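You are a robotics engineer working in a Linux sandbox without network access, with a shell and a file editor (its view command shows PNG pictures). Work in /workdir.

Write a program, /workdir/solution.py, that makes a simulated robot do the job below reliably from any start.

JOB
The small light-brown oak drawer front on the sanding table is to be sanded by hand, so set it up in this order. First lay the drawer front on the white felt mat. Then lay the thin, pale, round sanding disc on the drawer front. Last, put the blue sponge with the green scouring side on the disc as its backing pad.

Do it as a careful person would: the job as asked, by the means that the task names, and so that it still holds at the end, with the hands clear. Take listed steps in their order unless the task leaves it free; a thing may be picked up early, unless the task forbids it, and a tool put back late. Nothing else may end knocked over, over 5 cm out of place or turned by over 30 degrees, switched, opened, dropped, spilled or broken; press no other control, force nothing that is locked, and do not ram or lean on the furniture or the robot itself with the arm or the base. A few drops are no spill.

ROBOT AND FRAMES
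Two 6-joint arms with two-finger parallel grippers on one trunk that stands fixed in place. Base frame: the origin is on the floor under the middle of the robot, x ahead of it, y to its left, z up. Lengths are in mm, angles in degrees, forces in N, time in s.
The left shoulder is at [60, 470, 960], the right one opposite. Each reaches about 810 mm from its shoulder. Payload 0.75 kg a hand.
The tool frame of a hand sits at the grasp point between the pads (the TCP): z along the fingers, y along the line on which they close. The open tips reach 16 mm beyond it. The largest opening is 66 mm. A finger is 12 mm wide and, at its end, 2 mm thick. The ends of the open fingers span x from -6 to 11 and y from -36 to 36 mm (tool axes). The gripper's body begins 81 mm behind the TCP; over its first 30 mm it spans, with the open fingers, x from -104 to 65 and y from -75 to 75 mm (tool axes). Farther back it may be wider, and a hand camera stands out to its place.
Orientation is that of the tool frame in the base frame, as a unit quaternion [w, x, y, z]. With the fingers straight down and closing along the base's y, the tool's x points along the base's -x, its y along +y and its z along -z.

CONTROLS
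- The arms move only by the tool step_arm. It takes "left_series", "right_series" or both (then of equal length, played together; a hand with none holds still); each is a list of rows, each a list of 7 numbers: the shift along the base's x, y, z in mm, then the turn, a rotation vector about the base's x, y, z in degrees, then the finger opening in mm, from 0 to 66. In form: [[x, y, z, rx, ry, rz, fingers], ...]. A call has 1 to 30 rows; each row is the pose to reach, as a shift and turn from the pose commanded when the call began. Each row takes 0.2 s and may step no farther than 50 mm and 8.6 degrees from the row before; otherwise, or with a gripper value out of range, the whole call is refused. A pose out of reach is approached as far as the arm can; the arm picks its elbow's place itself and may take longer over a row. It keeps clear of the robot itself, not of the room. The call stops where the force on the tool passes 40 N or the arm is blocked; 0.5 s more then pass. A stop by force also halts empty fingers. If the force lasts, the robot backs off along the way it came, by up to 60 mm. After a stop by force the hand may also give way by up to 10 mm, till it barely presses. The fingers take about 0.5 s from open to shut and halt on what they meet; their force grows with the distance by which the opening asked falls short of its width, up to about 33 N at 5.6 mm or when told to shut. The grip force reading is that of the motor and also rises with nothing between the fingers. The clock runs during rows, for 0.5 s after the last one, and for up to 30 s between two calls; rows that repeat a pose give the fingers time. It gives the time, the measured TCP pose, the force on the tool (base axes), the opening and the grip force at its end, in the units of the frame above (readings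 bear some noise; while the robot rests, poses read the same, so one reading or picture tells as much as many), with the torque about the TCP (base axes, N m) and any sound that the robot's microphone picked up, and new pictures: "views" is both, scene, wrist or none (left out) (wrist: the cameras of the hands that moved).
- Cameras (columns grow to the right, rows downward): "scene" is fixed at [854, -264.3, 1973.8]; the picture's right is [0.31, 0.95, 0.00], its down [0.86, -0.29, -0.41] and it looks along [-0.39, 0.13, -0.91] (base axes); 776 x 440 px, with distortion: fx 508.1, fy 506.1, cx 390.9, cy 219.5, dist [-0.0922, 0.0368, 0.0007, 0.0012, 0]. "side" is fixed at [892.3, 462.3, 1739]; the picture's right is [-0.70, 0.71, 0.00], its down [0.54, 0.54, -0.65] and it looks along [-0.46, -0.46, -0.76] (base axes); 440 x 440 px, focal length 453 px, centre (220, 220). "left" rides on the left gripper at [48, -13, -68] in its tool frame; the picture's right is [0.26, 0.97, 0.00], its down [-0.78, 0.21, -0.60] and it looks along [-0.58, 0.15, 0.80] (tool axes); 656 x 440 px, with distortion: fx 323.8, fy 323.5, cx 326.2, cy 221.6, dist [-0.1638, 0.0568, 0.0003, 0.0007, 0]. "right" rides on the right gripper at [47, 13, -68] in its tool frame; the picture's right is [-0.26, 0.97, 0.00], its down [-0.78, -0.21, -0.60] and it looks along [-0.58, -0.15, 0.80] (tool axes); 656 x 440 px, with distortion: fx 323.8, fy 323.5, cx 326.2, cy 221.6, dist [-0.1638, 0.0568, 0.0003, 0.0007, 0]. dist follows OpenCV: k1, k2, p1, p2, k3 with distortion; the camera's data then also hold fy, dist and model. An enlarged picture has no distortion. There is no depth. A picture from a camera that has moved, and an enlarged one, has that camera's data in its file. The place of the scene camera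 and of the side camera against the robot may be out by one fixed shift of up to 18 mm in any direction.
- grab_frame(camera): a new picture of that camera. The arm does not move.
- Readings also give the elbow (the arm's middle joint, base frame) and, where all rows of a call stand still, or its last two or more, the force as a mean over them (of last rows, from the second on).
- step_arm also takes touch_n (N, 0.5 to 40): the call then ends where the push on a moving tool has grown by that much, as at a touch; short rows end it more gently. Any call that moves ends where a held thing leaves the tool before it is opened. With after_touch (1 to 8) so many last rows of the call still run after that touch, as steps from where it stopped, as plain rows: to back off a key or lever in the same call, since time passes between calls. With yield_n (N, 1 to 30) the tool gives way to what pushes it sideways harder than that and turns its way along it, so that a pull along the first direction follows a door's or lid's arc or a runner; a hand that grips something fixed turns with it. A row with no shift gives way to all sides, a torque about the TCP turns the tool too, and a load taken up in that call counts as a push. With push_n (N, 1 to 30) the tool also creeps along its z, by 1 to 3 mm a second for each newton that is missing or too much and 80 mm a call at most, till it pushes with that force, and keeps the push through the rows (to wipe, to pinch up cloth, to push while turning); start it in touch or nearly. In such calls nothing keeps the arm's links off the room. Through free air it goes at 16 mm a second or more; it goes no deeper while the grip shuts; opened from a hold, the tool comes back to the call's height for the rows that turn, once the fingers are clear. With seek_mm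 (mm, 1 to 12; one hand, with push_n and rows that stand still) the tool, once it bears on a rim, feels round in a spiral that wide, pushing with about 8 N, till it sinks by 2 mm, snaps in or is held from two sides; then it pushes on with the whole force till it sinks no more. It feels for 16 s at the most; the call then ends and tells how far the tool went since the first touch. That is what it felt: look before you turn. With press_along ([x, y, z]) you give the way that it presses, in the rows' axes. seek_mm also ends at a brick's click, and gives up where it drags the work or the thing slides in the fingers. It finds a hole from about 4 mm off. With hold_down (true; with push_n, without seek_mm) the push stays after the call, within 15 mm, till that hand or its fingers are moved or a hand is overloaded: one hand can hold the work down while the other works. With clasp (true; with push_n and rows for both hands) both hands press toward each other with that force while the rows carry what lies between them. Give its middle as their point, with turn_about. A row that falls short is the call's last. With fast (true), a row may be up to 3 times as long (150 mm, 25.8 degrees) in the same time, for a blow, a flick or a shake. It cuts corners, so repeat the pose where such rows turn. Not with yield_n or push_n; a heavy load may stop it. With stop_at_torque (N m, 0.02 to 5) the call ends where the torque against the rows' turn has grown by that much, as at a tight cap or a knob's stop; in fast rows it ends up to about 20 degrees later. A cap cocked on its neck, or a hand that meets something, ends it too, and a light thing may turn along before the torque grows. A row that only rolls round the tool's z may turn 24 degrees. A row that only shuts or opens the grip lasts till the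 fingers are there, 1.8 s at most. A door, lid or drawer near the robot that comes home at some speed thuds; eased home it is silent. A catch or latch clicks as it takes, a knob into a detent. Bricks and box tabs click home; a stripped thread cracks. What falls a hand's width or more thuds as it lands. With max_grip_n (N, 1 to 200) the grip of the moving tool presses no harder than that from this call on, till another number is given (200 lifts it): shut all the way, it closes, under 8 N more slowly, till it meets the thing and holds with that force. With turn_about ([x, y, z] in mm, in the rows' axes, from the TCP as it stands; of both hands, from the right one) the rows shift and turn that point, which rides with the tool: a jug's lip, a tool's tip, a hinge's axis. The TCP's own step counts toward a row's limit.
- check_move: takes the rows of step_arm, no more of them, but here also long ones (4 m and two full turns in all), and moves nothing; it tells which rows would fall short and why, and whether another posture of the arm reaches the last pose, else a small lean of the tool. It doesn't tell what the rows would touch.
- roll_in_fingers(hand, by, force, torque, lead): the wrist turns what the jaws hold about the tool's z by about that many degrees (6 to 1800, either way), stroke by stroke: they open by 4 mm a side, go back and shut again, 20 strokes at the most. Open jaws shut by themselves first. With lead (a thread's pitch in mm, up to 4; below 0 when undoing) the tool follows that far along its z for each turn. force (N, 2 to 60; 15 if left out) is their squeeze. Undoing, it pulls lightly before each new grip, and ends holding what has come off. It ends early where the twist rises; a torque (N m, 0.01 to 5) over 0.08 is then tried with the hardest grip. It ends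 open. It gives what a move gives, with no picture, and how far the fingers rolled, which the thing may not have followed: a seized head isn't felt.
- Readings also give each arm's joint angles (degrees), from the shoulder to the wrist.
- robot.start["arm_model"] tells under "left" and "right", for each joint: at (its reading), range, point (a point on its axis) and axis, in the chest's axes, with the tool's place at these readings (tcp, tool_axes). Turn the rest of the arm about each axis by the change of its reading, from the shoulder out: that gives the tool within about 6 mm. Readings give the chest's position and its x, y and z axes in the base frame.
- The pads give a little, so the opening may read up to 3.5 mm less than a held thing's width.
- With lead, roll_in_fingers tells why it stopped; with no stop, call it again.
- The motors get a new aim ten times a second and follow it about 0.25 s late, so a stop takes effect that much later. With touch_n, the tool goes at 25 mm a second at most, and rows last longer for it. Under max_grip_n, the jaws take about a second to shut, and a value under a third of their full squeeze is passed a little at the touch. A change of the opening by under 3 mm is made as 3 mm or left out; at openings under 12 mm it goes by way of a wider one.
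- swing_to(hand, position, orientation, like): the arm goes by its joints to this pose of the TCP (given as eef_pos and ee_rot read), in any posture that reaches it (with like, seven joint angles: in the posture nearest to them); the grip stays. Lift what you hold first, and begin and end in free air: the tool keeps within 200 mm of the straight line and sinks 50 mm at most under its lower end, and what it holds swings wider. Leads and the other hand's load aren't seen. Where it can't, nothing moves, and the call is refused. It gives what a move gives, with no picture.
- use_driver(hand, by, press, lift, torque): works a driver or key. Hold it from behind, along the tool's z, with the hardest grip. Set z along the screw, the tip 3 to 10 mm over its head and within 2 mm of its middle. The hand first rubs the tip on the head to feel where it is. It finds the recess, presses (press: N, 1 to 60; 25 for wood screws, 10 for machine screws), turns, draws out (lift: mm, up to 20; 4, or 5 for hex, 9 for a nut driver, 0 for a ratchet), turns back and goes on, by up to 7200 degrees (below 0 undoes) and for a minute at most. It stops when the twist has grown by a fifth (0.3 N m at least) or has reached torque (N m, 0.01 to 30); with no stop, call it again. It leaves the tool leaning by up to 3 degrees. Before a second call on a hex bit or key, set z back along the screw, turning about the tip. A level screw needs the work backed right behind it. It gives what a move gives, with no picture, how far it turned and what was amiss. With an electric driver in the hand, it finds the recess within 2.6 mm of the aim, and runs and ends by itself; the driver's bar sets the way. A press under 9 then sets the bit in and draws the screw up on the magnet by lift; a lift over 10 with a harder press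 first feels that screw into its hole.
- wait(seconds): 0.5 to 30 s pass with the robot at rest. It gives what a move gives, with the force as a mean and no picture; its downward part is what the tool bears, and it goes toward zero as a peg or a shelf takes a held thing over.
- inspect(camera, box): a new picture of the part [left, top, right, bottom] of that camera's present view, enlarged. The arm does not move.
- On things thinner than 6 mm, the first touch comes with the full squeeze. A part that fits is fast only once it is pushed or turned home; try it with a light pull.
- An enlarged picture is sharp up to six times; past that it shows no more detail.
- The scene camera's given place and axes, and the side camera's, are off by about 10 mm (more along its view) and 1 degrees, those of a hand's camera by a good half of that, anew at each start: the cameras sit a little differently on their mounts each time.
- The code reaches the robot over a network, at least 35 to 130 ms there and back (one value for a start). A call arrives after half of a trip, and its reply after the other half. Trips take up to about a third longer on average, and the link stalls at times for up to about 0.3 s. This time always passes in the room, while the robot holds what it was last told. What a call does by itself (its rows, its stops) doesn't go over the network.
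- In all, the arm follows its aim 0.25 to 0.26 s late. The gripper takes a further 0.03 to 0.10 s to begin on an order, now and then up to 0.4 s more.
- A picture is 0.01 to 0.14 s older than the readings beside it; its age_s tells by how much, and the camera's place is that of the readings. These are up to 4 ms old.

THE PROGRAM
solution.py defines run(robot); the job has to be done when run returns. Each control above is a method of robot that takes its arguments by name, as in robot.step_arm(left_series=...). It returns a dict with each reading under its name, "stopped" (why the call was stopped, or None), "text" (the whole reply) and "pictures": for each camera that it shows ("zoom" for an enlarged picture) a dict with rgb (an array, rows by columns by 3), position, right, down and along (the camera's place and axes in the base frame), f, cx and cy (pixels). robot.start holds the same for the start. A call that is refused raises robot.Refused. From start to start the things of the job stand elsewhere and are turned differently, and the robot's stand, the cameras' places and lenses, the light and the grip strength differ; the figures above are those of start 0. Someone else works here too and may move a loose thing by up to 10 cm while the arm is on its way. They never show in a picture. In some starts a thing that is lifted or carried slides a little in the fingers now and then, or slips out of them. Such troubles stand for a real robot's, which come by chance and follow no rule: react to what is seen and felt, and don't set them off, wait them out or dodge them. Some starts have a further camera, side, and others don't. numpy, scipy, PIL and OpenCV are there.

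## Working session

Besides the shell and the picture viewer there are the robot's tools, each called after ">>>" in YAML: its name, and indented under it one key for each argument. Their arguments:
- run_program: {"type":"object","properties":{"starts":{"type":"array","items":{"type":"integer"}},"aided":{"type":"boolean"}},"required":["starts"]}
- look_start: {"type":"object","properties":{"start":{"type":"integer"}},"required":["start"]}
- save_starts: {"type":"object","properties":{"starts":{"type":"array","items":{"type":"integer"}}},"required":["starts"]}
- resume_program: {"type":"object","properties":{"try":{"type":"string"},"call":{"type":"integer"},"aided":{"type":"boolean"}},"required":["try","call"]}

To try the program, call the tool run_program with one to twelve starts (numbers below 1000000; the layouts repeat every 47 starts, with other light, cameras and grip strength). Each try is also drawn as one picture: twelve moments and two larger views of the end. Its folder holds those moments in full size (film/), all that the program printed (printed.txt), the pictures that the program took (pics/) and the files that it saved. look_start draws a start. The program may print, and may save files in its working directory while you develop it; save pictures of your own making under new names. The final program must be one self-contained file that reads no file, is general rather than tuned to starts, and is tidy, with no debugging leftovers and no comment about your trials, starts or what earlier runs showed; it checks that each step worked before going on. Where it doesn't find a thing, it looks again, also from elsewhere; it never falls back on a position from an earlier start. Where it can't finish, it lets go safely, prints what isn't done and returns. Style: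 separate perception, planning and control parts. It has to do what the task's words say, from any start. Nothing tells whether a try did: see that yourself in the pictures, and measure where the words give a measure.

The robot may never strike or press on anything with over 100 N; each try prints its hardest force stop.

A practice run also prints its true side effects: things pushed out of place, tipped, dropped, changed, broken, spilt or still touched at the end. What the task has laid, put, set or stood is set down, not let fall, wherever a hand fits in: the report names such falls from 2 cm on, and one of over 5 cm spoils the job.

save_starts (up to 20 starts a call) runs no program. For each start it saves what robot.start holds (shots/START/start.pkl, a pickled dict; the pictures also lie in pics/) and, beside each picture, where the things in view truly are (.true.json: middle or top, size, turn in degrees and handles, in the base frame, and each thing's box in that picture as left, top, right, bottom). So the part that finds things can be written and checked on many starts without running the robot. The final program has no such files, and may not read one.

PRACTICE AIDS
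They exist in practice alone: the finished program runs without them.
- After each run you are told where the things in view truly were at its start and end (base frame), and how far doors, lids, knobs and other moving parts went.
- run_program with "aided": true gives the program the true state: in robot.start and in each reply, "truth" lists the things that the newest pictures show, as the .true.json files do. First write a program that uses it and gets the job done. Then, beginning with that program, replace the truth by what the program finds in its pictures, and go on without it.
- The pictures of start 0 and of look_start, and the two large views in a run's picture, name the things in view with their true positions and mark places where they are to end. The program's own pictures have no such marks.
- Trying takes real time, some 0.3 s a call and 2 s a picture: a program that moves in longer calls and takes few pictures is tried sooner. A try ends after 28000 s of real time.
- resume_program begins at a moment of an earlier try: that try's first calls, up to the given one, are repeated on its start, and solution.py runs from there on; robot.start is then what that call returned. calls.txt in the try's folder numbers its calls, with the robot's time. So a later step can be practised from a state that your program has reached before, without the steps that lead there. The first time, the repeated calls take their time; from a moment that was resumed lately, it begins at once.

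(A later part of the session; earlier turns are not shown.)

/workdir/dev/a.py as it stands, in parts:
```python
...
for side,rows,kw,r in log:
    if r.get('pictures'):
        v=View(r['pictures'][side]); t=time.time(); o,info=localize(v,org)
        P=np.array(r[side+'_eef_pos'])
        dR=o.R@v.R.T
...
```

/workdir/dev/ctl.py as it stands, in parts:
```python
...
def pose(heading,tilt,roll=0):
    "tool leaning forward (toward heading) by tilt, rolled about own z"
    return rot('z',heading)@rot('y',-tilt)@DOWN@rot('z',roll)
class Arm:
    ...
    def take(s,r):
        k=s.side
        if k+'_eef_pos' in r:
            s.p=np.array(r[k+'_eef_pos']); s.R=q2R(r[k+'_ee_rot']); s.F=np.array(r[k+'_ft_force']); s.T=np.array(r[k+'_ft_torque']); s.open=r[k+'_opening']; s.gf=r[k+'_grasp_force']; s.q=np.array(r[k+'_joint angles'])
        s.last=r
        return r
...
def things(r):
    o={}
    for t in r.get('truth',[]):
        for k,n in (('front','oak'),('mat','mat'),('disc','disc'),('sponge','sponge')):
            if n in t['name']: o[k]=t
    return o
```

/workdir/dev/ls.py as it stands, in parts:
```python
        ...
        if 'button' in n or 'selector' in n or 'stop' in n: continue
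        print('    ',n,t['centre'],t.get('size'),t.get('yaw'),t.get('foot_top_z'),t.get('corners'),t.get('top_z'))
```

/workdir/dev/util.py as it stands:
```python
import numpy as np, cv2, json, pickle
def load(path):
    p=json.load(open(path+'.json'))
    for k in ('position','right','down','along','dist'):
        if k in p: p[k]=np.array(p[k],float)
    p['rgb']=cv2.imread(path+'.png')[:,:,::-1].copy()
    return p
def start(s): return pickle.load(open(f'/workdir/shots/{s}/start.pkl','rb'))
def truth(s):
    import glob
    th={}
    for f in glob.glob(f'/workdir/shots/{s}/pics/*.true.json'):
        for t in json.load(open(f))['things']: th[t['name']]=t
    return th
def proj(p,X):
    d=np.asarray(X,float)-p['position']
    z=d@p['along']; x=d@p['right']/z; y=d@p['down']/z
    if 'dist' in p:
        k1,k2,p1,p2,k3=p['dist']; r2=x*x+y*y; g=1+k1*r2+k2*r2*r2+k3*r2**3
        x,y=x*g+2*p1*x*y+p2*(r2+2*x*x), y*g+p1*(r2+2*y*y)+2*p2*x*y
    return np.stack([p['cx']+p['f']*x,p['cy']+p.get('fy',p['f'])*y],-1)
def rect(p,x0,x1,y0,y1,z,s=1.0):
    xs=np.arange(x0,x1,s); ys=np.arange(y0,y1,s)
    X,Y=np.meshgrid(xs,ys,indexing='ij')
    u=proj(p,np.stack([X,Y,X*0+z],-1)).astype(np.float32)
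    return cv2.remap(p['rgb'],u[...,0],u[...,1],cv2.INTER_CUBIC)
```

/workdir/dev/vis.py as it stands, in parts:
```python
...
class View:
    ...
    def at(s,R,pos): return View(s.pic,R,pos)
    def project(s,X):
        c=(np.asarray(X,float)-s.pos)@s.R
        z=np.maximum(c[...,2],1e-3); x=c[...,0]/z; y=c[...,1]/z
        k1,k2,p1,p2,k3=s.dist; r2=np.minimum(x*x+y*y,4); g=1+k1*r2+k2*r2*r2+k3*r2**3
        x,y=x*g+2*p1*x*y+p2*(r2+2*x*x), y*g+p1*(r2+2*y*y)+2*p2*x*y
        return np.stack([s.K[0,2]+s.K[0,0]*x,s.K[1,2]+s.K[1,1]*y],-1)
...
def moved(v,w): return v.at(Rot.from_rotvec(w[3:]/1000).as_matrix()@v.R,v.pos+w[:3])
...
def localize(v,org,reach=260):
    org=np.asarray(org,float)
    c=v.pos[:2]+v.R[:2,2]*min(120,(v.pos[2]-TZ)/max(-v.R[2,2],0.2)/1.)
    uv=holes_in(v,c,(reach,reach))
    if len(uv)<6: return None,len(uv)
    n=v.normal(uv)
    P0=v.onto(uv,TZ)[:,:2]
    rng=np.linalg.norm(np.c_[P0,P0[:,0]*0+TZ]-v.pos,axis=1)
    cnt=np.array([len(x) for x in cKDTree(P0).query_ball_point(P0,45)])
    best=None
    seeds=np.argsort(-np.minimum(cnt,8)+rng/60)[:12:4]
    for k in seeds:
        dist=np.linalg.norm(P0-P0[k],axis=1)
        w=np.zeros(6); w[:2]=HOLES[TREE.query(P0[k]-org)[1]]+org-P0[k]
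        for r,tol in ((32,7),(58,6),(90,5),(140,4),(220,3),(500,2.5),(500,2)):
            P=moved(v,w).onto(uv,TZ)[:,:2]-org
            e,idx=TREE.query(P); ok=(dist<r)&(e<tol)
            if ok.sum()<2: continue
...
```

```bash
cd /workdir/dev; cat > fing.py <<'E'
from util import *; from vis import *; from ctl import *
import glob
from scipy.ndimage import map_coordinates as mc
def outline(m,o):
    xa,xb,t,ox,oy,ix,y0,zt=m
    P=[];Q=[]
    for s in (-1,1):
        y=o/2+y0
        for a,b,ts in (([xa,y+t,zt],[xa+ox*25,y+t+oy*25,zt-25],np.linspace(.06,.9,14)),([xb,y,zt],[xa,y,zt],np.linspace(.15,.85,10)),([xb+ix*25,y,zt-25],[xb,y,zt],np.linspace(.1,.92,14))):
            a=np.array(a)*[1,s,1]; b=np.array(b)*[1,s,1]
            p=a+ts[:,None]*(b-a); P.append(p); Q.append(p+s*(b-a)/np.linalg.norm(b-a)*0.5)
    return np.vstack(P),np.vstack(Q)
def normals(v,m,o):
    P,Q=outline(m,o); u=v.project(P); d=v.project(Q)-u; d/=np.linalg.norm(d,axis=1)[:,None]
    return P,u,np.c_[d[:,1],-d[:,0]]
def edges(g,u,n,R=4):
    ts=np.arange(-R,R+.01,.25); pts=u[:,None]+ts[None,:,None]*n[:,None]
    pr=mc(g,[pts[...,1],pts[...,0]],order=1); gr=np.gradient(pr,axis=1)
    k=gr.argmax(1); W=np.maximum(gr-0.5*gr.max(1)[:,None],0)*(abs(np.arange(len(ts))[None]-k[:,None])<8)
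    return u+n*((W*ts).sum(1)/(W.sum(1)+1e-9))[:,None]
if __name__=='__main__':
  cams=[]
  for f in sorted(glob.glob('../runs/005_*/log.pkl')):
    org,log=pickle.load(open(f,'rb'))
    for side in ('left','right'):
        rs=[r for s,_,_,r in log if s==side and r.get('pictures')]
        Rs=[];ps=[]
        for r in rs:
            v=View(r['pictures'][side]); R=q2R(r[side+'_ee_rot']); Rs.append(R.T@v.R); ps.append(R.T@(v.pos-r[side+'_eef_pos']))
        Rm=Rot.from_matrix(Rs).mean().as_matrix(); pm=np.mean(ps,0)
        cams.append(dict(f=f,side=side,org=org,R=Rm,p=pm,rs=rs,obs=[(View(r['pictures'][side],Rm,pm),r[side+'_opening']) for r in (rs[0],rs[2])]))
  for side in ('left','right'): print(side,np.mean([c['p'] for c in cams if c['side']==side],0).round(2).tolist(),Rot.from_matrix([c['R'] for c in cams if c['side']==side]).mean().as_matrix().T.round(4).tolist())
  m=np.array([4.5,-4.5,1.2,.05,.45,-.05,0,16])
  G=np.stack(np.meshgrid(*[np.arange(-10,10.1,1.)]*3),-1).reshape(-1,3)
  for c in cams:
    v,o=c['obs'][1]; g=cv2.GaussianBlur(v.rgb.mean(2),(0,0),1.5); P,u,n=normals(v,m,o)
    U=v.project(P[None]-G[:,None])
    sc=(mc(g,[(U+2*n)[...,1],(U+2*n)[...,0]],order=1)-mc(g,[(U-2*n)[...,1],(U-2*n)[...,0]],order=1)).mean(1)
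    c['w']=np.r_[G[sc.argmax()],0,0,0]
  for it in range(5):
    E=[]
    for c in cams:
        for v,o in c['obs']:
            P,u,n=normals(moved(v,c['w']),m,o); E.append((edges(cv2.GaussianBlur(v.rgb.mean(2),(0,0),.7),u,n,8 if it<2 else 3),n))
    def f(x):
        out=[];k=0
        for i,c in enumerate(cams):
            w=x[8+6*i:14+6*i]
            for v,o in c['obs']:
                P,u,n=normals(moved(v,w),x[:8],o); out.append(((u-E[k][0])*n).sum(1)); k+=1
            out.append(w/np.r_[3,3,3,8,8,8]*.3)
        return np.concatenate(out)
    r=least_squares(f,np.r_[m,np.concatenate([c['w'] for c in cams])],loss='soft_l1',f_scale=.4,max_nfev=12)
    m=r.x[:8]
    for i,c in enumerate(cams): c['w']=r.x[8+6*i:14+6*i]
    print(m.round(3).tolist(),np.median(abs(r.fun)))
  ims=[]
  for c in cams:
    out=[]
    for r in c['rs'][2:]:
        side=c['side']; v=View(r['pictures'][side]); o,info=localize(v,c['org'])
        if o is None: out.append(None); continue
        mt=moved(c['obs'][0][0],c['w']); Rt=o.R@mt.R.T; pt=o.pos-Rt@mt.pos; op=r[side+'_opening']
        tips=np.array([[x,s*op/2,m[7]] for x in m[:2] for s in (-1,1)])@Rt.T+pt
        out.append(round(tips[:,2].min()-920,1))
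        if r is c['rs'][2]: e=(pt-r[side+'_eef_pos'],rv(Rt@q2R(r[side+'_ee_rot']).T))
    print(c['f'][12:18],c['side'],c['w'],np.array(out[1:],float),*e)
    v,o=c['obs'][1]; P,u,n=normals(moved(v,c['w']),m,o); im=cv2.resize(v.rgb[130:300,120:540],None,fx=2,fy=2)
    for a in u: cv2.circle(im,tuple(((a-[120,130]+.5)*2).astype(int)),1,(255,0,0),-1)
    ims.append(im)
  cv2.imwrite('t.png',np.vstack([np.hstack(ims[i:i+2]) for i in (0,2)])[:,:,::-1])
E
python3 fing.py
```

```text
left [47.73, -12.6, -67.72] [[0.2553, 0.9669, -0.0], [-0.7756, 0.2047, -0.5972], [-0.5774, 0.1525, 0.8021]]
right [47.31, 12.45, -68.21] [[-0.2568, 0.9665, 0.0], [-0.7753, -0.206, -0.597], [-0.577, -0.1534, 0.8022]]
[6.041, -3.928, 1.253, 0.118, 0.206, -0.155, 0.396, 17.376] 0.7922731369086589
[8.406, -2.454, 2.324, 0.149, 0.094, -0.142, 0.425, 18.886] 0.7084614605531736
[9.606, -1.133, 2.271, 0.14, 0.094, -0.153, 0.386, 19.448] 0.6053596396299863
[10.085, -0.506, 2.318, 0.149, 0.084, -0.155, 0.375, 19.484] 0.5810119665617034
[10.255, -0.354, 2.264, 0.149, 0.083, -0.155, 0.37, 19.49] 0.5559876221413678
start0 left [  3.2   5.3   0.8  36.1 -14.5  13.8] [52.2 43.4] [2.4 1.2 5.6] [ 4.6  0.2 -0.3]
start0 right [ -0.2   0.5   7.6 -42.4  -0.8  -8.7] [0. 0.] [ 1.  -1.3  2.6] [ 0.1  0.5 -3.7]
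start1 left [ -7.9   3.9 -12.7  37.2 161.   12.7] [-3.5 -3.6] [-4.1 -2.8  1.2] [ 5.8 -8.1  2.8]
start1 right [ -0.3  -1.1  -4.2 -35.5   3.1  -3.8] [-1.3 -1.6] [-1.5 -3.5  1.7] [-0.3 -3.1  1.5]
start2 left [ 0.4  4.3 -1.6 39.5  5.3  8.7] [24.2 15. ] [2.  5.3 4.4] [-0.2 -2.3 -0.1]
start2 right [  0.7  -4.9  -3.9 -36.    4.7   6.9] [-2.5 -2.5] [-0.2  0.8  2.3] [-3.6  2.  -1.4]
start4 left [ 9.4  7.8 -9.8  3.2  7.7  6. ] [-1.9 -1.8] [-0.5  1.5  2.9] [ 3.6 -0.6 -0.6]
start4 right [  3.5  -7.9   8.4 -16.4 -20.5 -11.2] [-1.4 -1.4] [ 1.  -1.2  3.1] [-3.6  1.9 -0.1]
start5 left [  9.5   8.8  -2.2  25.2 -24.9   4.6] [0.2 0.2] [  2.4 -19.4   2.6] [-2.3 -0.9  4.4]
start5 right [ -4.8  -7.  -16.5 -23.4 179.5  -7. ] [-3.5 -3.5] [-0.8  1.   2.3] [-0.8 -9.1  0.5]
start6 left [  5.3   1.3   2.7  19.2 -10.8   1.5] [0.1 0.1] [-1.5  4.1 -0.2] [-2.5  1.6 -1.8]
start6 right [ -7.6  -2.4 -15.4 -55.9 154.  -11.4] [-4.1 -4.2] [-1.1 -1.1  2.1] [-2.1 -9.2  0.6]
start7 left [  1.3  10.2  14.4   8.6 -34.7   9.6] [-1.2 -1.1] [0.1 0.9 3.5] [ 2.9  3.1 -0.2]
start7 right [ -1.6  -7.5   6.  -19.8 -11.3 -12.2] [-1.2 -1.3] [ 0.9 -1.6  3.4] [-4.2  0.6  1.9]
start8 left [-3.5 -4.1  7.8 27.2 -0.3 12.6] [-2.1 -2.2] [0.5 0.8 2.7] [ 4.6  1.3 -0.2]
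start8 right [ -5.5  -1.1   6.4 -24.9 -24.8  -0.4] [-1.7 -1.7] [ 2.  -0.6  2.8] [-2.3  1.1 -1.6]
```

View /workdir/dev/t.png

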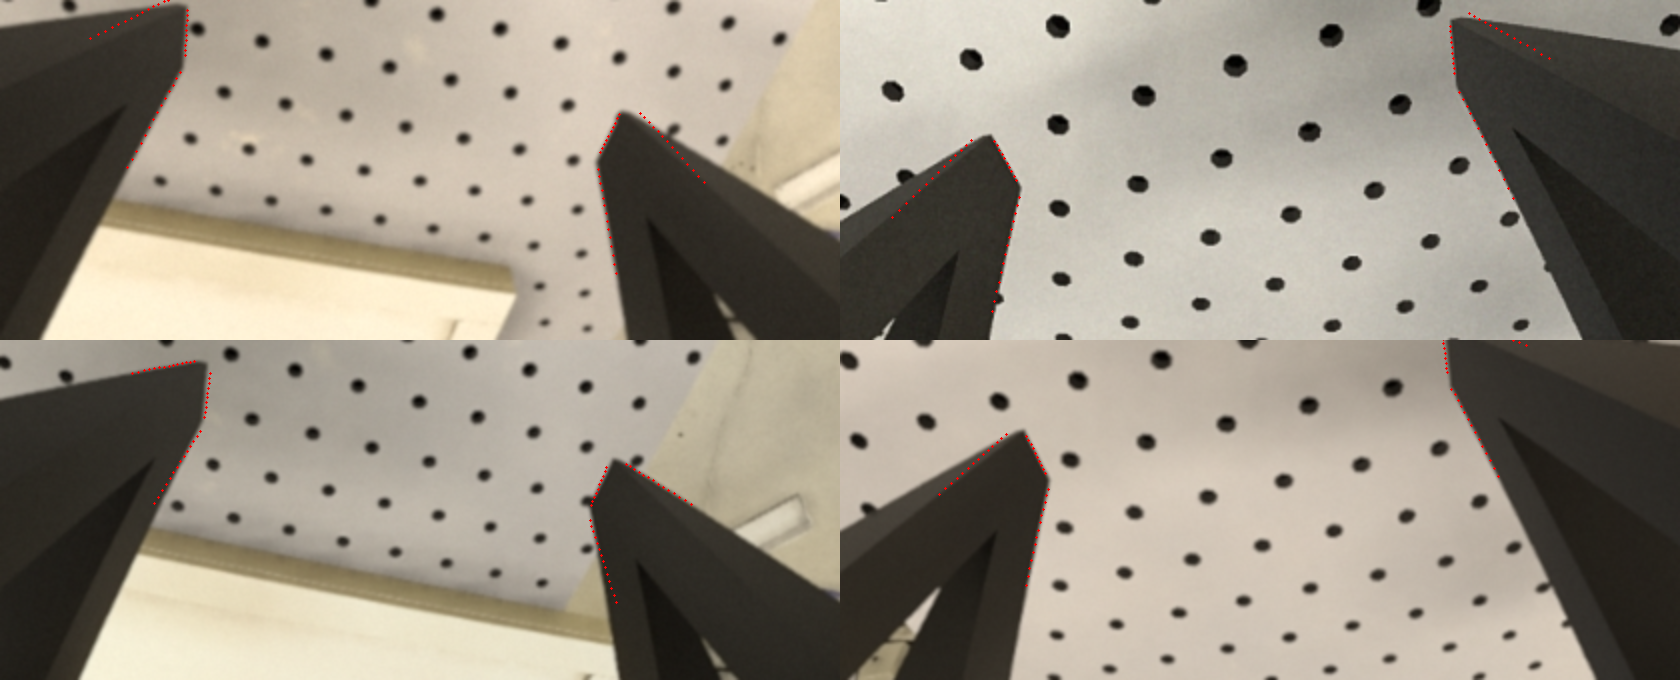

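```bash
cd /workdir/dev; sed -i 's/m=np.array(\[4.5,-4.5,1.2,.05,.45,-.05,0,16\])/m=np.array([6,-4,1.2,.33,.45,-.15,0.3,17])/; s/for it in range(5):/for it in range(7):/; s/8 if it<2 else 3/8 if it<3 else 3/' fing.py; python3 fing.py
```

```text
left [47.73, -12.6, -67.72] [[0.2553, 0.9669, -0.0], [-0.7756, 0.2047, -0.5972], [-0.5774, 0.1525, 0.8021]]
right [47.31, 12.45, -68.21] [[-0.2568, 0.9665, 0.0], [-0.7753, -0.206, -0.597], [-0.577, -0.1534, 0.8022]]
[6.71, -3.419, 1.329, 0.21, 0.426, -0.16, 0.35, 17.62] 0.5110177473098552
[7.062, -3.396, 0.404, 0.206, 0.422, -0.158, 0.344, 17.901] 0.2791144115027082
[7.693, -2.743, 0.709, 0.229, 0.362, -0.145, 0.446, 19.412] 0.20949423753821514
[7.641, -2.767, 0.766, 0.23, 0.358, -0.145, 0.46, 19.417] 0.19681484705781455
[7.621, -2.79, 0.765, 0.23, 0.359, -0.145, 0.459, 19.395] 0.19750482349970944
[7.624, -2.785, 0.772, 0.23, 0.358, -0.145, 0.459, 19.398] 0.19830634294870267
[7.62, -2.791, 0.763, 0.23, 0.359, -0.145, 0.459, 19.394] 0.1976459325481107
start0 left [-0.1  3.9  0.1 23.1  1.5  8.9] [52.7 43.9] [0.2 1.6 5.6] [ 3.8 -0.7 -0.5]
start0 right [ -3.    1.2   7.3 -34.4   5.2  -8.3] [-0.4 -0.4] [-1.4 -1.4  2.4] [ 0.6  0.2 -3.7]
start1 left [ 4.5  2.  -4.8 18.3 -5.7  9.9] [-1.6 -1.5] [-4.4 -2.5  1.2] [4.5 1.4 2.9]
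start1 right [ -1.2  -0.3  -3.3 -24.1 -10.1  -9.5] [-0.5 -0.8] [-3.4 -3.8  1.8] [ 0.4 -2.4  1.2]
start2 left [-0.6  2.9 -0.5 20.8 -8.3 12.2] [24.  14.8] [0.1 5.7 4.6] [-1.2 -1.5  0.1]
start2 right [ -0.8  -4.1  -3.4 -25.2  -3.9   3.2] [-2.  -1.9] [-2.3  0.7  2.5] [-3.   2.4 -1.7]
start4 left [  7.4   7.7 -10.1   1.3   6.6   8.8] [-2.  -1.9] [-2.6  1.6  2.6] [ 3.5 -0.5 -0.5]
start4 right [-0.9 -6.9  6.7 -9.3  7.2 -3.5] [-1.7 -1.7] [-1.7 -1.4  2.8] [-3.2  0.3  0.4]
start5 left [ 4.7  7.1 -4.1 12.7  6.8 -5.8] [-0.6 -0.6] [ -0.2 -19.3   2.4] [-3.  -2.8  3.9]
start5 right [  9.3  -5.8  -7.8 -11.3   2.5  -5.6] [-1.6 -1.7] [-0.9  0.8  2.1] [-0.2  1.1  0.7]
start6 left [ 2.1  1.6  1.7 18.2  4.8  8.6] [-0.2 -0.2] [-3.8  4.2 -0.3] [-2.5  0.7 -1.4]
start6 right [  4.6  -0.1  -7.8 -33.3  -5.1  -9.3] [-1.9 -1.9] [-1.5 -1.4  2.2] [-0.9 -0.1  0.9]
start7 left [-2.9  9.2 12.5  1.8 -5.9  2.5] [-1.5 -1.5] [-2.7  1.2  3. ] [ 2.4  1.4 -0.6]
start7 right [ -5.1  -7.1   4.8 -17.6   4.5  -8.8] [-1.7 -1.7] [-1.6 -1.8  3. ] [-4.  -0.3  2.1]
start8 left [-5.1 -3.7  7.8 26.3 -4.1 23.6] [-2.1 -2.1] [-1.6  0.7  2.7] [4.6 1.5 0.4]
start8 right [ -8.   -0.7   6.  -22.7 -21.4   3.4] [-1.9 -1.9] [-0.2 -0.6  2.6] [-2.1  0.9 -1.3]
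```

View /workdir/dev/t.png

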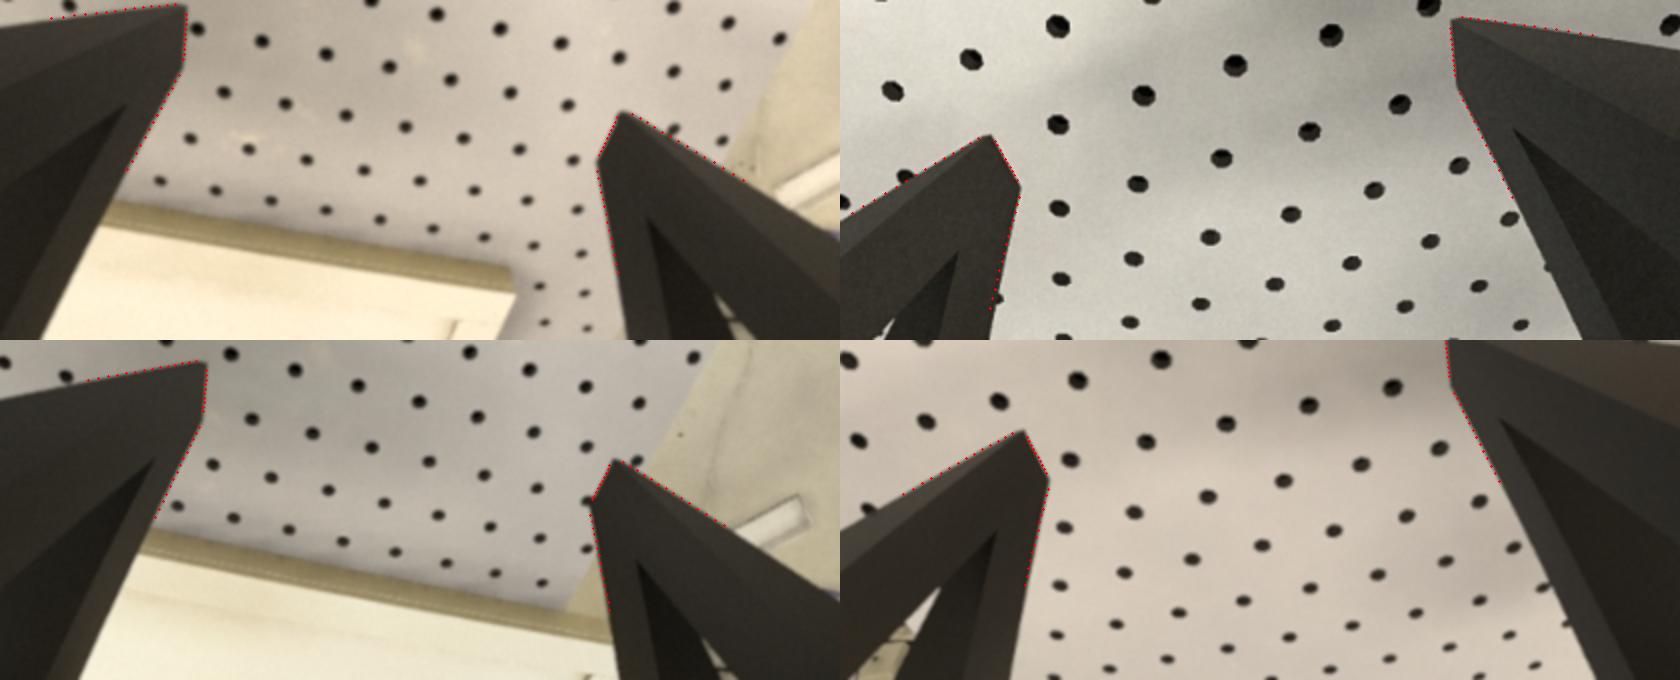

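```bash
cd /workdir/dev; cat > fing2.py <<'E'
from util import *; from vis import *; from ctl import *
import glob
from scipy.ndimage import map_coordinates as mc
from fing import edges
from scipy.sparse import lil_matrix
def outline(m,o,hs):
    # m[finger] = O, A_out, A, B, I  (y measured outward from pad); finger 0 is on camera's side
    P=[];Q=[]
    for k,s in ((0,hs),(1,-hs)):
        O,A,B,I=(m[k]+[0,o/2,0])*[1,s,1]
        for a,b,ts in ((A,O,np.linspace(.1,.9,14)),(B,A,np.linspace(.15,.8,10)),(I,B,np.linspace(.1,.92,14))):
            p=a+ts[:,None]*(b-a); P.append(p); Q.append(p+s*(b-a)/np.linalg.norm(b-a)*0.5)
    return np.vstack(P),np.vstack(Q)
def normals(v,m,o,hs):
    P,Q=outline(m,o,hs); u=v.project(P); d=v.project(Q)-u; d/=np.linalg.norm(d,axis=1)[:,None]
    return P,u,np.c_[d[:,1],-d[:,0]]
cams=[]
for f in sorted(glob.glob('../runs/005_*/log.pkl')):
    org,log=pickle.load(open(f,'rb'))
    for side in ('left','right'):
        rs=[r for s,_,_,r in log if s==side and r.get('pictures')]
        Rs=[];ps=[]
        for r in rs:
            v=View(r['pictures'][side]); R=q2R(r[side+'_ee_rot']); Rs.append(R.T@v.R); ps.append(R.T@(v.pos-r[side+'_eef_pos']))
        Rm=Rot.from_matrix(Rs).mean().as_matrix(); pm=np.mean(ps,0)
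        cams.append(dict(f=f,side=side,hs=-1 if side=='left' else 1,org=org,R=Rm,p=pm,rs=rs,obs=[(View(r['pictures'][side],Rm,pm),r[side+'_opening']) for r in (rs[0],rs[2])]))
m0=np.array([[[15,10,-9],[9.3,.6,16],[-1.1,.4,16],[-4.7,.4,-9]]]*2,float); m=m0.copy()
G=np.stack(np.meshgrid(*[np.arange(-16,16.1,1.5)]*3),-1).reshape(-1,3)
for c in cams:
    v,o=c['obs'][1]; g=cv2.GaussianBlur(v.rgb.mean(2),(0,0),1.5); P,u,n=normals(v,m,o,c['hs'])
    U=v.project(P[None]-G[:,None])
    sc=(mc(g,[(U+2*n)[...,1],(U+2*n)[...,0]],order=1)-mc(g,[(U-2*n)[...,1],(U-2*n)[...,0]],order=1)).mean(1)
    c['w']=np.r_[G[sc.argmax()],0,0,0]
    c['loc']=[]
    for r in c['rs'][2:]:
        side=c['side']; mt=moved(v,c['w']); R=q2R(r[side+'_ee_rot']); P=np.array(r[side+'_eef_pos'])
        o,info=localize(View(r['pictures'][side],R@mt.R,P+R@mt.pos),c['org']); c['loc'].append((o,P,R,r[side+'_opening']))
def tool(c,w,k):
    mt=moved(c['obs'][0][0],w); o=c['loc'][k][0]; Rt=o.R@mt.R.T; return o.pos-Rt@mt.pos,Rt
def touch(c,w,m,k=2):
    pt,Rt=tool(c,w,k); op=c['loc'][k][3]
    return (np.array([(m[j][i]+[0,op/2,0])*[1,s,1] for i in (1,2) for j,s in ((0,c['hs']),(1,-c['hs']))])@Rt.T+pt)[:,2].min()-920
for it in range(6):
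    E=[]
    for c in cams:
        for v,o in c['obs']:
            P,u,n=normals(moved(v,c['w']),m,o,c['hs']); E.append((edges(cv2.GaussianBlur(v.rgb.mean(2),(0,0),.7),u,n,7 if it<3 else 3),n))
    def f(x):
        mm=x[:24].reshape(2,4,3); out=[(x[:24]-m0.ravel())*.1];k=0
        for i,c in enumerate(cams):
            w=x[24+6*i:30+6*i]
            for v,o in c['obs']:
                P,u,n=normals(moved(v,w),mm,o,c['hs']); out.append(((u-E[k][0])*n).sum(1)*.5); k+=1
            out.append(w/np.r_[5,5,5,8,8,8]*.3)
            out.append((tool(c,w,0)[0]-c['loc'][0][1])*.1)
            t=touch(c,w,mm); out.append([t*.3 if c['loc'][2][1][2]<940 else 0])
        return np.concatenate(out)
    r=least_squares(f,np.r_[m.ravel(),np.concatenate([c['w'] for c in cams])],loss='soft_l1',f_scale=.3,max_nfev=10)
    m=r.x[:24].reshape(2,4,3)
    for i,c in enumerate(cams): c['w']=r.x[24+6*i:30+6*i]
print(m.round(2).tolist(),np.median(abs(r.fun)))
for c in cams:
    pt,Rt=tool(c,c['w'],0)
    print(c['f'][12:18],c['side'],c['w'],round(touch(c,c['w'],m),1),pt-c['loc'][0][1],rv(Rt@c['loc'][0][2].T))
E
time python3 fing2.py
```

```text
Traceback (most recent call last):
  File "/workdir/dev/fing2.py", line 37, in <module>
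    o,info=localize(View(r['pictures'][side],R@mt.R,P+R@mt.pos),c['org']); c['loc'].append((o,P,R,r[side+'_opening']))
           ~~~~~~~~^^^^^^^^^^^^^^^^^^^^^^^^^^^^^^^^^^^^^^^^^^^^^^^^^^^^^^
  File "/workdir/dev/vis.py", line 95, in localize
    if best is None or sc>best[0]: best=(sc,w,ok,X)
                                                 ^
UnboundLocalError: cannot access local variable 'X' where it is not associated with a value

real	0m2.815s
user	0m2.382s
sys	0m0.323s
```

```bash
cd /workdir/dev; sed -i 's/    best=None$/    best=None; X=None/' vis.py; sed -i "s/^    c\['loc'\]=\[\]/    c['loc']=[]; print(c['w'],end='')/" fing2.py; time python3 fing2.py 2>&1 | tail -22
```

```text
[ 2.  2. -4.  0.  0.  0.][-2.5  2.   9.5  0.   0.   0. ][ 5.   0.5 -7.   0.   0.   0. ][-1.   2.  -5.5  0.   0.   0. ][ 0.5  0.5 -4.   0.   0.   0. ][ 0.5 -2.5 -5.5  0.   0.   0. ][  9.5   6.5 -13.    0.    0.    0. ][ 0.5 -5.5  5.   0.   0.   0. ][ 6.5  6.5 -7.   0.   0.   0. ][ 11.   -4.  -11.5   0.    0.    0. ][3.5 0.5 0.5 0.  0.  0. ][  5.    3.5 -10.    0.    0.    0. ][-2.5  9.5 11.   0.   0.   0. ][-4.  -5.5  3.5  0.   0.   0. ][-4. -7.  5.  0.  0.  0.][-7.   0.5  3.5  0.   0.   0. ][[[14.18, 12.04, -8.27], [10.29, -0.85, 15.91], [-0.05, -1.04, 15.28], [-8.76, 1.45, -7.92]], [[14.22, 13.12, -7.91], [10.08, 0.93, 15.53], [0.03, 0.69, 14.97], [-8.52, 3.1, -7.76]]] 0.04150110267466628
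start0 left [ 1.3  2.9 -2.1  4.   3.1  3.7] 45.8 [1.8 1.  3.3] [ 2.7 -0.8 -0.8]
start0 right [-1.4  2.7  5.2 -8.8  4.6 -0.3] 0.2 [ 0.2 -1.  -0. ] [ 2.1  0.1 -3.3]
start1 left [  6.4   0.5  -6.6  -4.5 -10.8   2.7] 0.4 [-2.8 -2.8 -1.1] [3.2 1.7 2.5]
start1 right [-0.5  1.5 -5.6  2.3 -0.4 -1.5] 0.3 [-1.8 -3.2 -0.3] [ 1.9 -2.9  1.7]
start2 left [ 0.7  1.5 -2.7 -1.9 -4.4  5. ] 15.6 [1.7 5.  2.3] [-2.5 -1.7 -0.3]
start2 right [ 0.2 -2.9 -5.8 -5.3  4.   9.2] -0.2 [-0.8  1.1  0.1] [-1.8  2.  -1.4]
start4 left [  9.9   7.  -11.8 -13.6  -3.4   4.5] -0.3 [-1.   1.   0.2] [ 2.6  0.  -0.7]
start4 right [ 0.7 -6.5  4.3  4.6  8.  -0.4] -0.3 [-0.1 -0.9  0.3] [-2.4  0.2  0.5]
start5 left [ 6.5  6.5 -6.2 -1.6  4.1 -9.7] 0.4 [1.6 5.3 0.1] [-3.8 -2.7  3.7]
start5 right [11.9 -4.8 -9.3  5.5 -9.6 -0.2] 0.1 [ 0.7  1.5 -0.3] [0.8 1.8 1. ]
start6 left [ 4.  -0.1 -0.1 -7.6  0.  -0.7] 0.4 [-2.3  3.5 -2.7] [-4.   1.  -1.9]
start6 right [ 5.9  2.2 -9.5 -5.2 -4.   0.4] 0.3 [ 0.  -1.   0.1] [ 0.8 -0.2  1.4]
start7 left [-1.3  9.6 10.1 -5.9 -4.6  3. ] -0.3 [-1.1  0.4  0.5] [ 2.   1.4 -0.6]
start7 right [-4.4 -6.5  2.  -1.6 17.2 -4.8] -0.2 [-0.1 -1.3  0.6] [-3.1 -1.   2.4]
start8 left [-4.1 -5.7  5.9 -5.9  2.1 13.2] 0.0 [-0.2  0.5  0.3] [ 2.7  1.1 -0.1]
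start8 right [-7.8  0.5  3.2  1.1 -1.6  9.4] -0.1 [ 1.3 -0.2  0.3] [-0.8 -0.3 -1. ]
real	0m44.357s
user	0m47.100s
sys	0m0.334s
```

```bash
cd /workdir; cat > dev/hand.py <<'E'
from vis import *; from ctl import *
from scipy.ndimage import map_coordinates as mc
FINGER=np.array([[14.2,12.6,-8.1],[10.2,0.05,15.7],[0,-0.15,15.1],[-8.6,2.3,-7.8]])
TIP=np.array([5.,0,15.5])
def outline(o):
    P=[];Q=[]
    for s in (-1,1):
        O,A,B,I=(FINGER+[0,o/2,0])*[1,s,1]
        for a,b,ts in ((A,O,np.linspace(.1,.9,14)),(B,A,np.linspace(.15,.8,10)),(I,B,np.linspace(.1,.92,14))):
            p=a+ts[:,None]*(b-a); P.append(p); Q.append(p+s*(b-a)/np.linalg.norm(b-a)*0.5)
    return np.vstack(P),np.vstack(Q)
def edges(g,u,n,R=4):
    ts=np.arange(-R,R+.01,.25); pts=u[:,None]+ts[None,:,None]*n[:,None]
    pr=mc(g,[pts[...,1],pts[...,0]],order=1); gr=np.gradient(pr,axis=1)
    k=gr.argmax(1); W=np.maximum(gr-0.5*gr.max(1)[:,None],0)*(abs(np.arange(len(ts))[None]-k[:,None])<8)
    return u+n*((W*ts).sum(1)/(W.sum(1)+1e-9))[:,None]
def fit_mount(v,o):
    P,Q=outline(o)
    def nrm(v):
        u=v.project(P); d=v.project(Q)-u; d/=np.linalg.norm(d,axis=1)[:,None]; return u,np.c_[d[:,1],-d[:,0]]
    gray=v.rgb.mean(2); g=cv2.GaussianBlur(gray,(0,0),2); u,n=nrm(v)
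    G=np.stack(np.meshgrid(*[np.arange(-18,18.1,1.5)]*3),-1).reshape(-1,3)
    U=v.project(P[None,::2]-G[:,None]); n=n[::2]
    sc=(mc(g,[(U+3*n)[...,1],(U+3*n)[...,0]],order=1)-mc(g,[(U-3*n)[...,1],(U-3*n)[...,0]],order=1)).mean(1)
    w=np.r_[G[sc.argmax()],0,0,0]; g=cv2.GaussianBlur(gray,(0,0),.7)
    for R in (6,4,3):
        u,n=nrm(moved(v,w)); e=edges(g,u,n,R)
        r=least_squares(lambda w:np.r_[((moved(v,w).project(P)-e)*n).sum(1)*.5,w/[6,6,6,8,8,8]*.3],w,loss='soft_l1',f_scale=.3); w=r.x
    return moved(v,w),w,np.median(abs(r.fun))*2
class Hand(Arm):
    def __init__(s,robot,side,log,org):
        super().__init__(robot,side,log); s.org=org
        v=View(robot.start['pictures'][side]); s.mount=v.at(s.R.T@v.R,s.R.T@(v.pos-s.p)); s.dp=np.zeros(3); s.dR=np.eye(3)
    @property
    def P(s): return s.p+s.dp
    @property
    def Q(s): return s.R@s.dR
    @property
    def tip(s): return s.P+s.Q@TIP
    def pic(s): 
        r=s.r.grab_frame(camera=s.side); s.log.append((s.side,None,'pic',dict(r,P=s.p,R=s.R,open=s.open))); return r['pictures'][s.side]
    def calibrate(s):
        pic=s.pic(); s.mount,w,res=fit_mount(View(pic,s.mount.R,s.mount.pos),s.open); s.look(pic); dbg('mount',w,round(res,2),s.dp,rv(s.dR))
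    def look(s,pic=None):
        pic=pic or s.pic()
        v=View(pic,s.Q@s.mount.R,s.P+s.Q@s.mount.pos); o,info=localize(v,s.org)
        if o is None: dbg('no lattice',info); return v
        Rt=o.R@s.mount.R.T; s.dp=o.pos-Rt@s.mount.pos-s.p; s.dR=s.R.T@Rt
        return o
    def go(s,tip,R=None,tol=2.,it=5,**kw):
        R=s.Q if R is None else R; p=np.array(tip)-R@TIP; kw.setdefault('views','none')
        for i in range(it):
            r=s.rel(p-s.P,rv(R@s.Q.T),**kw)
            if r['stopped']: dbg('STOP',r['stopped']); break
            if np.linalg.norm(s.tip-tip)<tol: break
        return r
    def show(s,tag=''):
        dbg(tag,s.side,'t',s.last.get('t'),'tip',s.tip,'z',np.round(s.Q[:,2],2).tolist(),'F',s.F,'T',s.T.tolist(),'op',s.open,'gf',s.gf,'q',s.q[[0,1,3,4,5,6]].round().astype(int),s.last['stopped'] or '')
def dbg(*a): print(*a,file=open('dbg.txt','a'))
def zoom(robot,cam,X,half):
    v=View(robot.start['pictures'][cam] if cam in robot.start.get('pictures',{}) else robot.grab_frame(camera=cam)['pictures'][cam]); u=v.project(X); h=half*v.K[0,0]/np.linalg.norm(v.pos-X); H,W=v.rgb.shape[:2]
    return robot.inspect(camera=cam,box=[int(max(0,u[0]-h*W/H)),int(max(0,u[1]-h)),int(min(W,u[0]+h*W/H)),int(min(H,u[1]+h))])
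def truth_of(robot,k):
    t=things(robot.grab_frame(camera='scene'))[k]; return {a:t.get(a) for a in ('centre','yaw','tilt','foot_top_z','top_z') if a in t}
E
cat > solution.py <<'E'
import sys; sys.path.insert(0,'/workdir/dev')
from hand import *
def run(robot):
    log=[]
    th=things(robot.start); m=th['mat']['centre']; org=(m[0]-61.5,m[1]+22)
    H=Hand(robot,'right',log,org)
    H.go([org[0]+110,org[1]-450,1070],pose(0,0),it=1); H.calibrate()
    f=truth_of(robot,'front'); yaw=(f['yaw']+90)%180-90; c=np.array(f['centre'])
    R=pose(yaw,0); g=c+rot('z',yaw)@[0,-66,0]
    H.go([*g[:2],990],R,grip=40); H.look()
    f=truth_of(robot,'front'); yaw=(f['yaw']+90)%180-90; c=np.array(f['centre']); dbg(f)
    R=pose(yaw,0); g=c+rot('z',yaw)@[0,-66,0]
    H.go([*g[:2],990],R,grip=40); H.look()
    H.go([*g[:2],955],R); H.look(); H.go([*g[:2],948],R,tol=1.5); H.show('above')
    for i in range(8):
        z=H.tip[2]; H.rel([0,0,-4],views='none'); H.show('down')
        if H.tip[2]<938 and z-H.tip[2]<0.7: break
    H.rel([0,0,0],grip=0,hold=4,views='wrist'); H.show('shut'); dbg(truth_of(robot,'front'))
    for i in range(6):
        H.rel([0,0,10],step=5,views='none'); H.show('up'); dbg(truth_of(robot,'front'))
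        if i in (2,5): zoom(robot,'side',c,200); H.pic()
    H.go([*g[:2],938],R,step=5); H.rel([0,0,0],grip=40,hold=3,views='none'); H.rel([0,0,80],views='none')
    pickle.dump((org,log),open('log.pkl','wb'))
E
```

```text
(no output)
```

>>> run_program:
  starts: [4]
  aided: true

```text
start 4: the program ran to its end; ended at 32 s after 46 calls; force stops 0; side effects: none; picture: runs/006_start4/film.png
truly, at the start (base frame, mm): oak drawer front middle [522.0, -246.0, 930.0], turned -4.0 degrees; clean filter mat middle [460.0, -15.0, 924.0], turned -90.0 degrees; new P240 sanding disc middle [476.0, 204.0, 921.0], turned -108.0 degrees; sponge middle [497.0, 395.0, 936.0]; emergency stop middle [638.0, -841.0, 870.0], slid to 0.0 (shut 0.0, open 6.0); zone selector middle [620.0, -876.0, 859.0], turned to 0.0 degrees (shut 0.0, open 90.0); yellow reset button middle [600.0, -909.0, 853.0], slid to -0.0 (shut 0.0, open 4.0); vacuum selector middle [578.0, -937.0, 855.0], turned to 0.0 degrees (shut 0.0, open 60.0); red stop button middle [560.0, -968.0, 849.0], slid to -0.0 (shut 0.0, open 4.0); green start button middle [539.0, -999.0, 847.0], slid to -0.0 (shut 0.0, open 4.0)
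truly, at the end (base frame, mm): oak drawer front middle [535.0, -292.0, 930.0], turned -4.0 degrees; clean filter mat middle [460.0, -15.0, 924.0], turned -90.0 degrees; new P240 sanding disc middle [476.0, 204.0, 921.0], turned -108.0 degrees; sponge middle [497.0, 395.0, 936.0]
truly, parts that move: emergency stop slides from 0 (shut) to 6 (open) mm: 0 at the start, 0 to 0 on the way, 0 at the end; zone selector turns from 0 (shut) to 90 (open) degrees: 0 at the start, 0 to 0 on the way, 0 at the end; yellow reset button slides from 0 (shut) to 4 (open) mm: -0 at the start, -0 to -0 on the way, -0 at the end; vacuum selector turns from 0 (shut) to 60 (open) degrees: 0 at the start, 0 to 0 on the way, 0 at the end; red stop button slides from 0 (shut) to 4 (open) mm: -0 at the start, -0 to -0 on the way, -0 at the end; green start button slides from 0 (shut) to 4 (open) mm: -0 at the start, -0 to -0 on the way, -0 at the end
```

```bash
cd /workdir; d=$(ls -d runs/* | tail -1); cat $d/dbg.txt; ls $d/pics/*zoom.png $d/pics/*right.png
```

```text
mount [ 0.3 -5.4  4.2  4.  10.4  2.9] 0.08 [ 0.6 -0.7  0.2] [ 2.3 -0.4 -0.2]
{'centre': [535.0, -307.0, 930.0], 'yaw': -3.0, 'tilt': 0, 'foot_top_z': [920.0, 941.0]}
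above right t 11.1 tip [ 531.  -372.7  948.9] z [-0.0, -0.0, -1.0] F [-8.1 -1.2  1.4] T [-0.05, 0.14, 0.08] op 39.9 gf 0.0 q [11 27 70  2 83 14] 
down right t 11.8 tip [ 532.7 -373.   946.2] z [0.01, -0.0, -1.0] F [3.7 0.1 6.4] T [0.05, 0.39, 0.08] op 39.9 gf 0.2 q [11 27 70  2 82 15] 
down right t 12.6 tip [ 532.1 -372.9  942.9] z [0.01, -0.0, -1.0] F [1.7 0.9 6.2] T [0.04, 0.4, 0.01] op 39.9 gf 0.0 q [11 27 71  2 82 15] 
down right t 13.5 tip [ 532.6 -372.8  939. ] z [0.01, -0.0, -1.0] F [3.4 0.5 7.1] T [-0.03, 0.4, 0.0] op 39.9 gf 0.0 q [11 27 72  2 81 15] 
down right t 14.2 tip [ 532.7 -372.9  936. ] z [0.01, -0.0, -1.0] F [ 6.4  1.  11.2] T [0.09, 0.48, 0.09] op 39.9 gf 0.1 q [11 27 72  2 80 15] 
down right t 15.0 tip [ 532.8 -372.8  935.9] z [0.02, -0.0, -1.0] F [11.5  2.2 15.6] T [0.14, 0.54, 0.11] op 39.9 gf 0.0 q [11 27 72  2 80 15] 
shut right t 16.8 tip [ 533.3 -372.6  936. ] z [0.02, 0.0, -1.0] F [ 5.3  1.1 13.4] T [-0.08, 0.46, 0.05] op 17.9 gf 32.7 q [11 27 73  2 80 14] 
{'centre': [535.0, -306.0, 930.0], 'yaw': -3.0, 'tilt': 0, 'foot_top_z': [920.0, 941.0]}
up right t 17.9 tip [ 531.3 -372.8  936. ] z [0.01, -0.0, -1.0] F [-15.   -3.1  -4.5] T [0.2, -0.46, -0.02] op 17.9 gf 32.9 q [11 27 72  2 81 14] 
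{'centre': [534.0, -306.0, 930.0], 'yaw': -3.0, 'tilt': 0, 'foot_top_z': [920.0, 941.0]}
up right t 18.9 tip [ 529.1 -373.6  941.1] z [-0.01, -0.01, -1.0] F [-17.9  -4.1  -8.5] T [-0.04, -0.39, -0.04] op 17.9 gf 32.5 q [11 27 71  2 83 15] 
{'centre': [532.0, -307.0, 933.0], 'yaw': -4.0, 'tilt': 2, 'foot_top_z': [920.0, 946.0]}
up right t 20.0 tip [ 528.9 -373.9  948.2] z [-0.01, -0.01, -1.0] F [-17.7  -3.4  -9.8] T [-0.09, -0.35, -0.02] op 17.9 gf 32.8 q [11 27 70  2 84 15] 
{'centre': [532.0, -308.0, 937.0], 'yaw': -3.0, 'tilt': 5, 'foot_top_z': [920.0, 953.0]}
up right t 21.2 tip [ 529.7 -373.8  957.4] z [-0.02, -0.01, -1.0] F [-15.4  -3.2  -9.7] T [-0.09, -0.43, 0.02] op 17.9 gf 33.6 q [11 27 68  2 86 15] 
{'centre': [532.0, -309.0, 941.0], 'yaw': -3.0, 'tilt': 8, 'foot_top_z': [920.0, 962.0]}
up right t 22.3 tip [ 530.1 -373.6  966.6] z [-0.02, -0.01, -1.0] F [-13.6  -2.4 -10.5] T [-0.03, -0.35, 0.03] op 18.2 gf 32.8 q [11 27 66  2 88 15] 
{'centre': [533.0, -310.0, 946.0], 'yaw': -3.0, 'tilt': 12, 'foot_top_z': [920.0, 971.0]}
up right t 23.8 tip [ 532.  -374.4  978.5] z [-0.01, -0.01, -1.0] F [0.9 0.5 0. ] T [-0.14, 0.02, -0.02] op 0.0 gf 25.5 q [10 27 64  2 90 15] stopped in row 2 (right hand): the held thing left the tool; the commanded pose is now the measured one
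{'centre': [534.0, -301.0, 930.0], 'yaw': -4.0, 'tilt': 0, 'foot_top_z': [920.0, 941.0]}
runs/006_start4/pics/000_right.png
runs/006_start4/pics/002_right.png
runs/006_start4/pics/007_right.png
runs/006_start4/pics/011_right.png
runs/006_start4/pics/014_right.png
runs/006_start4/pics/023_right.png
runs/006_start4/pics/032_zoom.png
runs/006_start4/pics/033_right.png
runs/006_start4/pics/040_zoom.png
runs/006_start4/pics/041_right.png
```

```bash
cd /workdir; cat > solution.py <<'E'
import sys; sys.path.insert(0,'/workdir/dev')
from hand import *
def run(robot):
    log=[]
    th=things(robot.start); m=th['mat']['centre']; org=(m[0]-61.5,m[1]+22)
    H=Hand(robot,'right',log,org)
    H.go([org[0]+110,org[1]-450,1070],pose(0,0),it=1); H.calibrate()
    for t in (25,15,35):
        for z in (1000,975):
            f=truth_of(robot,'front'); yaw=(f['yaw']+90)%180-90; c=np.array(f['centre'])
            R=rot('z',yaw)@rot('x',t)@DOWN; g=c+rot('z',yaw)@[0,-65,0]
            H.go([*g[:2],z],R,grip=44); H.look()
        dbg('tilt',t,f)
        zt=936-11*np.sin(np.radians(t))
        H.go([*g[:2],zt+12],R,tol=1.5); H.look()
        H.go([*g[:2],zt],R,tol=1.5,it=4); H.rel([0,0,-3],views='none'); H.show('down')
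        H.rel([0,0,0],grip=0,hold=4,views='none'); H.show('shut')
        for i in range(3):
            r=H.rel([0,0,18],step=5,views='none'); H.show('up'); dbg(truth_of(robot,'front'))
            if r['stopped']: break
        zoom(robot,'side',c,200); H.pic()
        H.take(robot.wait(seconds=10)); H.show('wait'); dbg(truth_of(robot,'front'))
        if H.open>5: H.go([*g[:2],zt],R,step=5,it=3)
        H.rel([0,0,0],grip=44,hold=3,views='none'); H.rel([0,0,60],views='none')
    pickle.dump((org,log),open('log.pkl','wb'))
E
```

```text
(no output)
```

>>> run_program:
  starts: [4]
  aided: true

```text
start 4: the program ran to its end; ended at 89 s after 87 calls; force stops 0; side effects: none; picture: runs/007_start4/film.png
truly, at the start (base frame, mm): oak drawer front middle [522.0, -246.0, 930.0], turned -4.0 degrees; clean filter mat middle [460.0, -15.0, 924.0], turned -90.0 degrees; new P240 sanding disc middle [476.0, 204.0, 921.0], turned -108.0 degrees; sponge middle [497.0, 395.0, 936.0]; emergency stop middle [638.0, -841.0, 870.0], slid to 0.0 (shut 0.0, open 6.0); zone selector middle [620.0, -876.0, 859.0], turned to 0.0 degrees (shut 0.0, open 90.0); yellow reset button middle [600.0, -909.0, 853.0], slid to -0.0 (shut 0.0, open 4.0); vacuum selector middle [578.0, -937.0, 855.0], turned to 0.0 degrees (shut 0.0, open 60.0); red stop button middle [560.0, -968.0, 849.0], slid to -0.0 (shut 0.0, open 4.0); green start button middle [539.0, -999.0, 847.0], slid to -0.0 (shut 0.0, open 4.0)
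truly, at the end (base frame, mm): oak drawer front middle [526.0, -220.0, 930.0], turned -6.0 degrees; clean filter mat middle [460.0, -15.0, 924.0], turned -90.0 degrees; new P240 sanding disc middle [476.0, 204.0, 921.0], turned -108.0 degrees; sponge middle [497.0, 395.0, 936.0]
truly, parts that move: emergency stop slides from 0 (shut) to 6 (open) mm: 0 at the start, 0 to 0 on the way, 0 at the end; zone selector turns from 0 (shut) to 90 (open) degrees: 0 at the start, 0 to 0 on the way, 0 at the end; yellow reset button slides from 0 (shut) to 4 (open) mm: -0 at the start, -0 to -0 on the way, -0 at the end; vacuum selector turns from 0 (shut) to 60 (open) degrees: 0 at the start, 0 to 0 on the way, 0 at the end; red stop button slides from 0 (shut) to 4 (open) mm: -0 at the start, -0 to -0 on the way, -0 at the end; green start button slides from 0 (shut) to 4 (open) mm: -0 at the start, -0 to -0 on the way, -0 at the end
```

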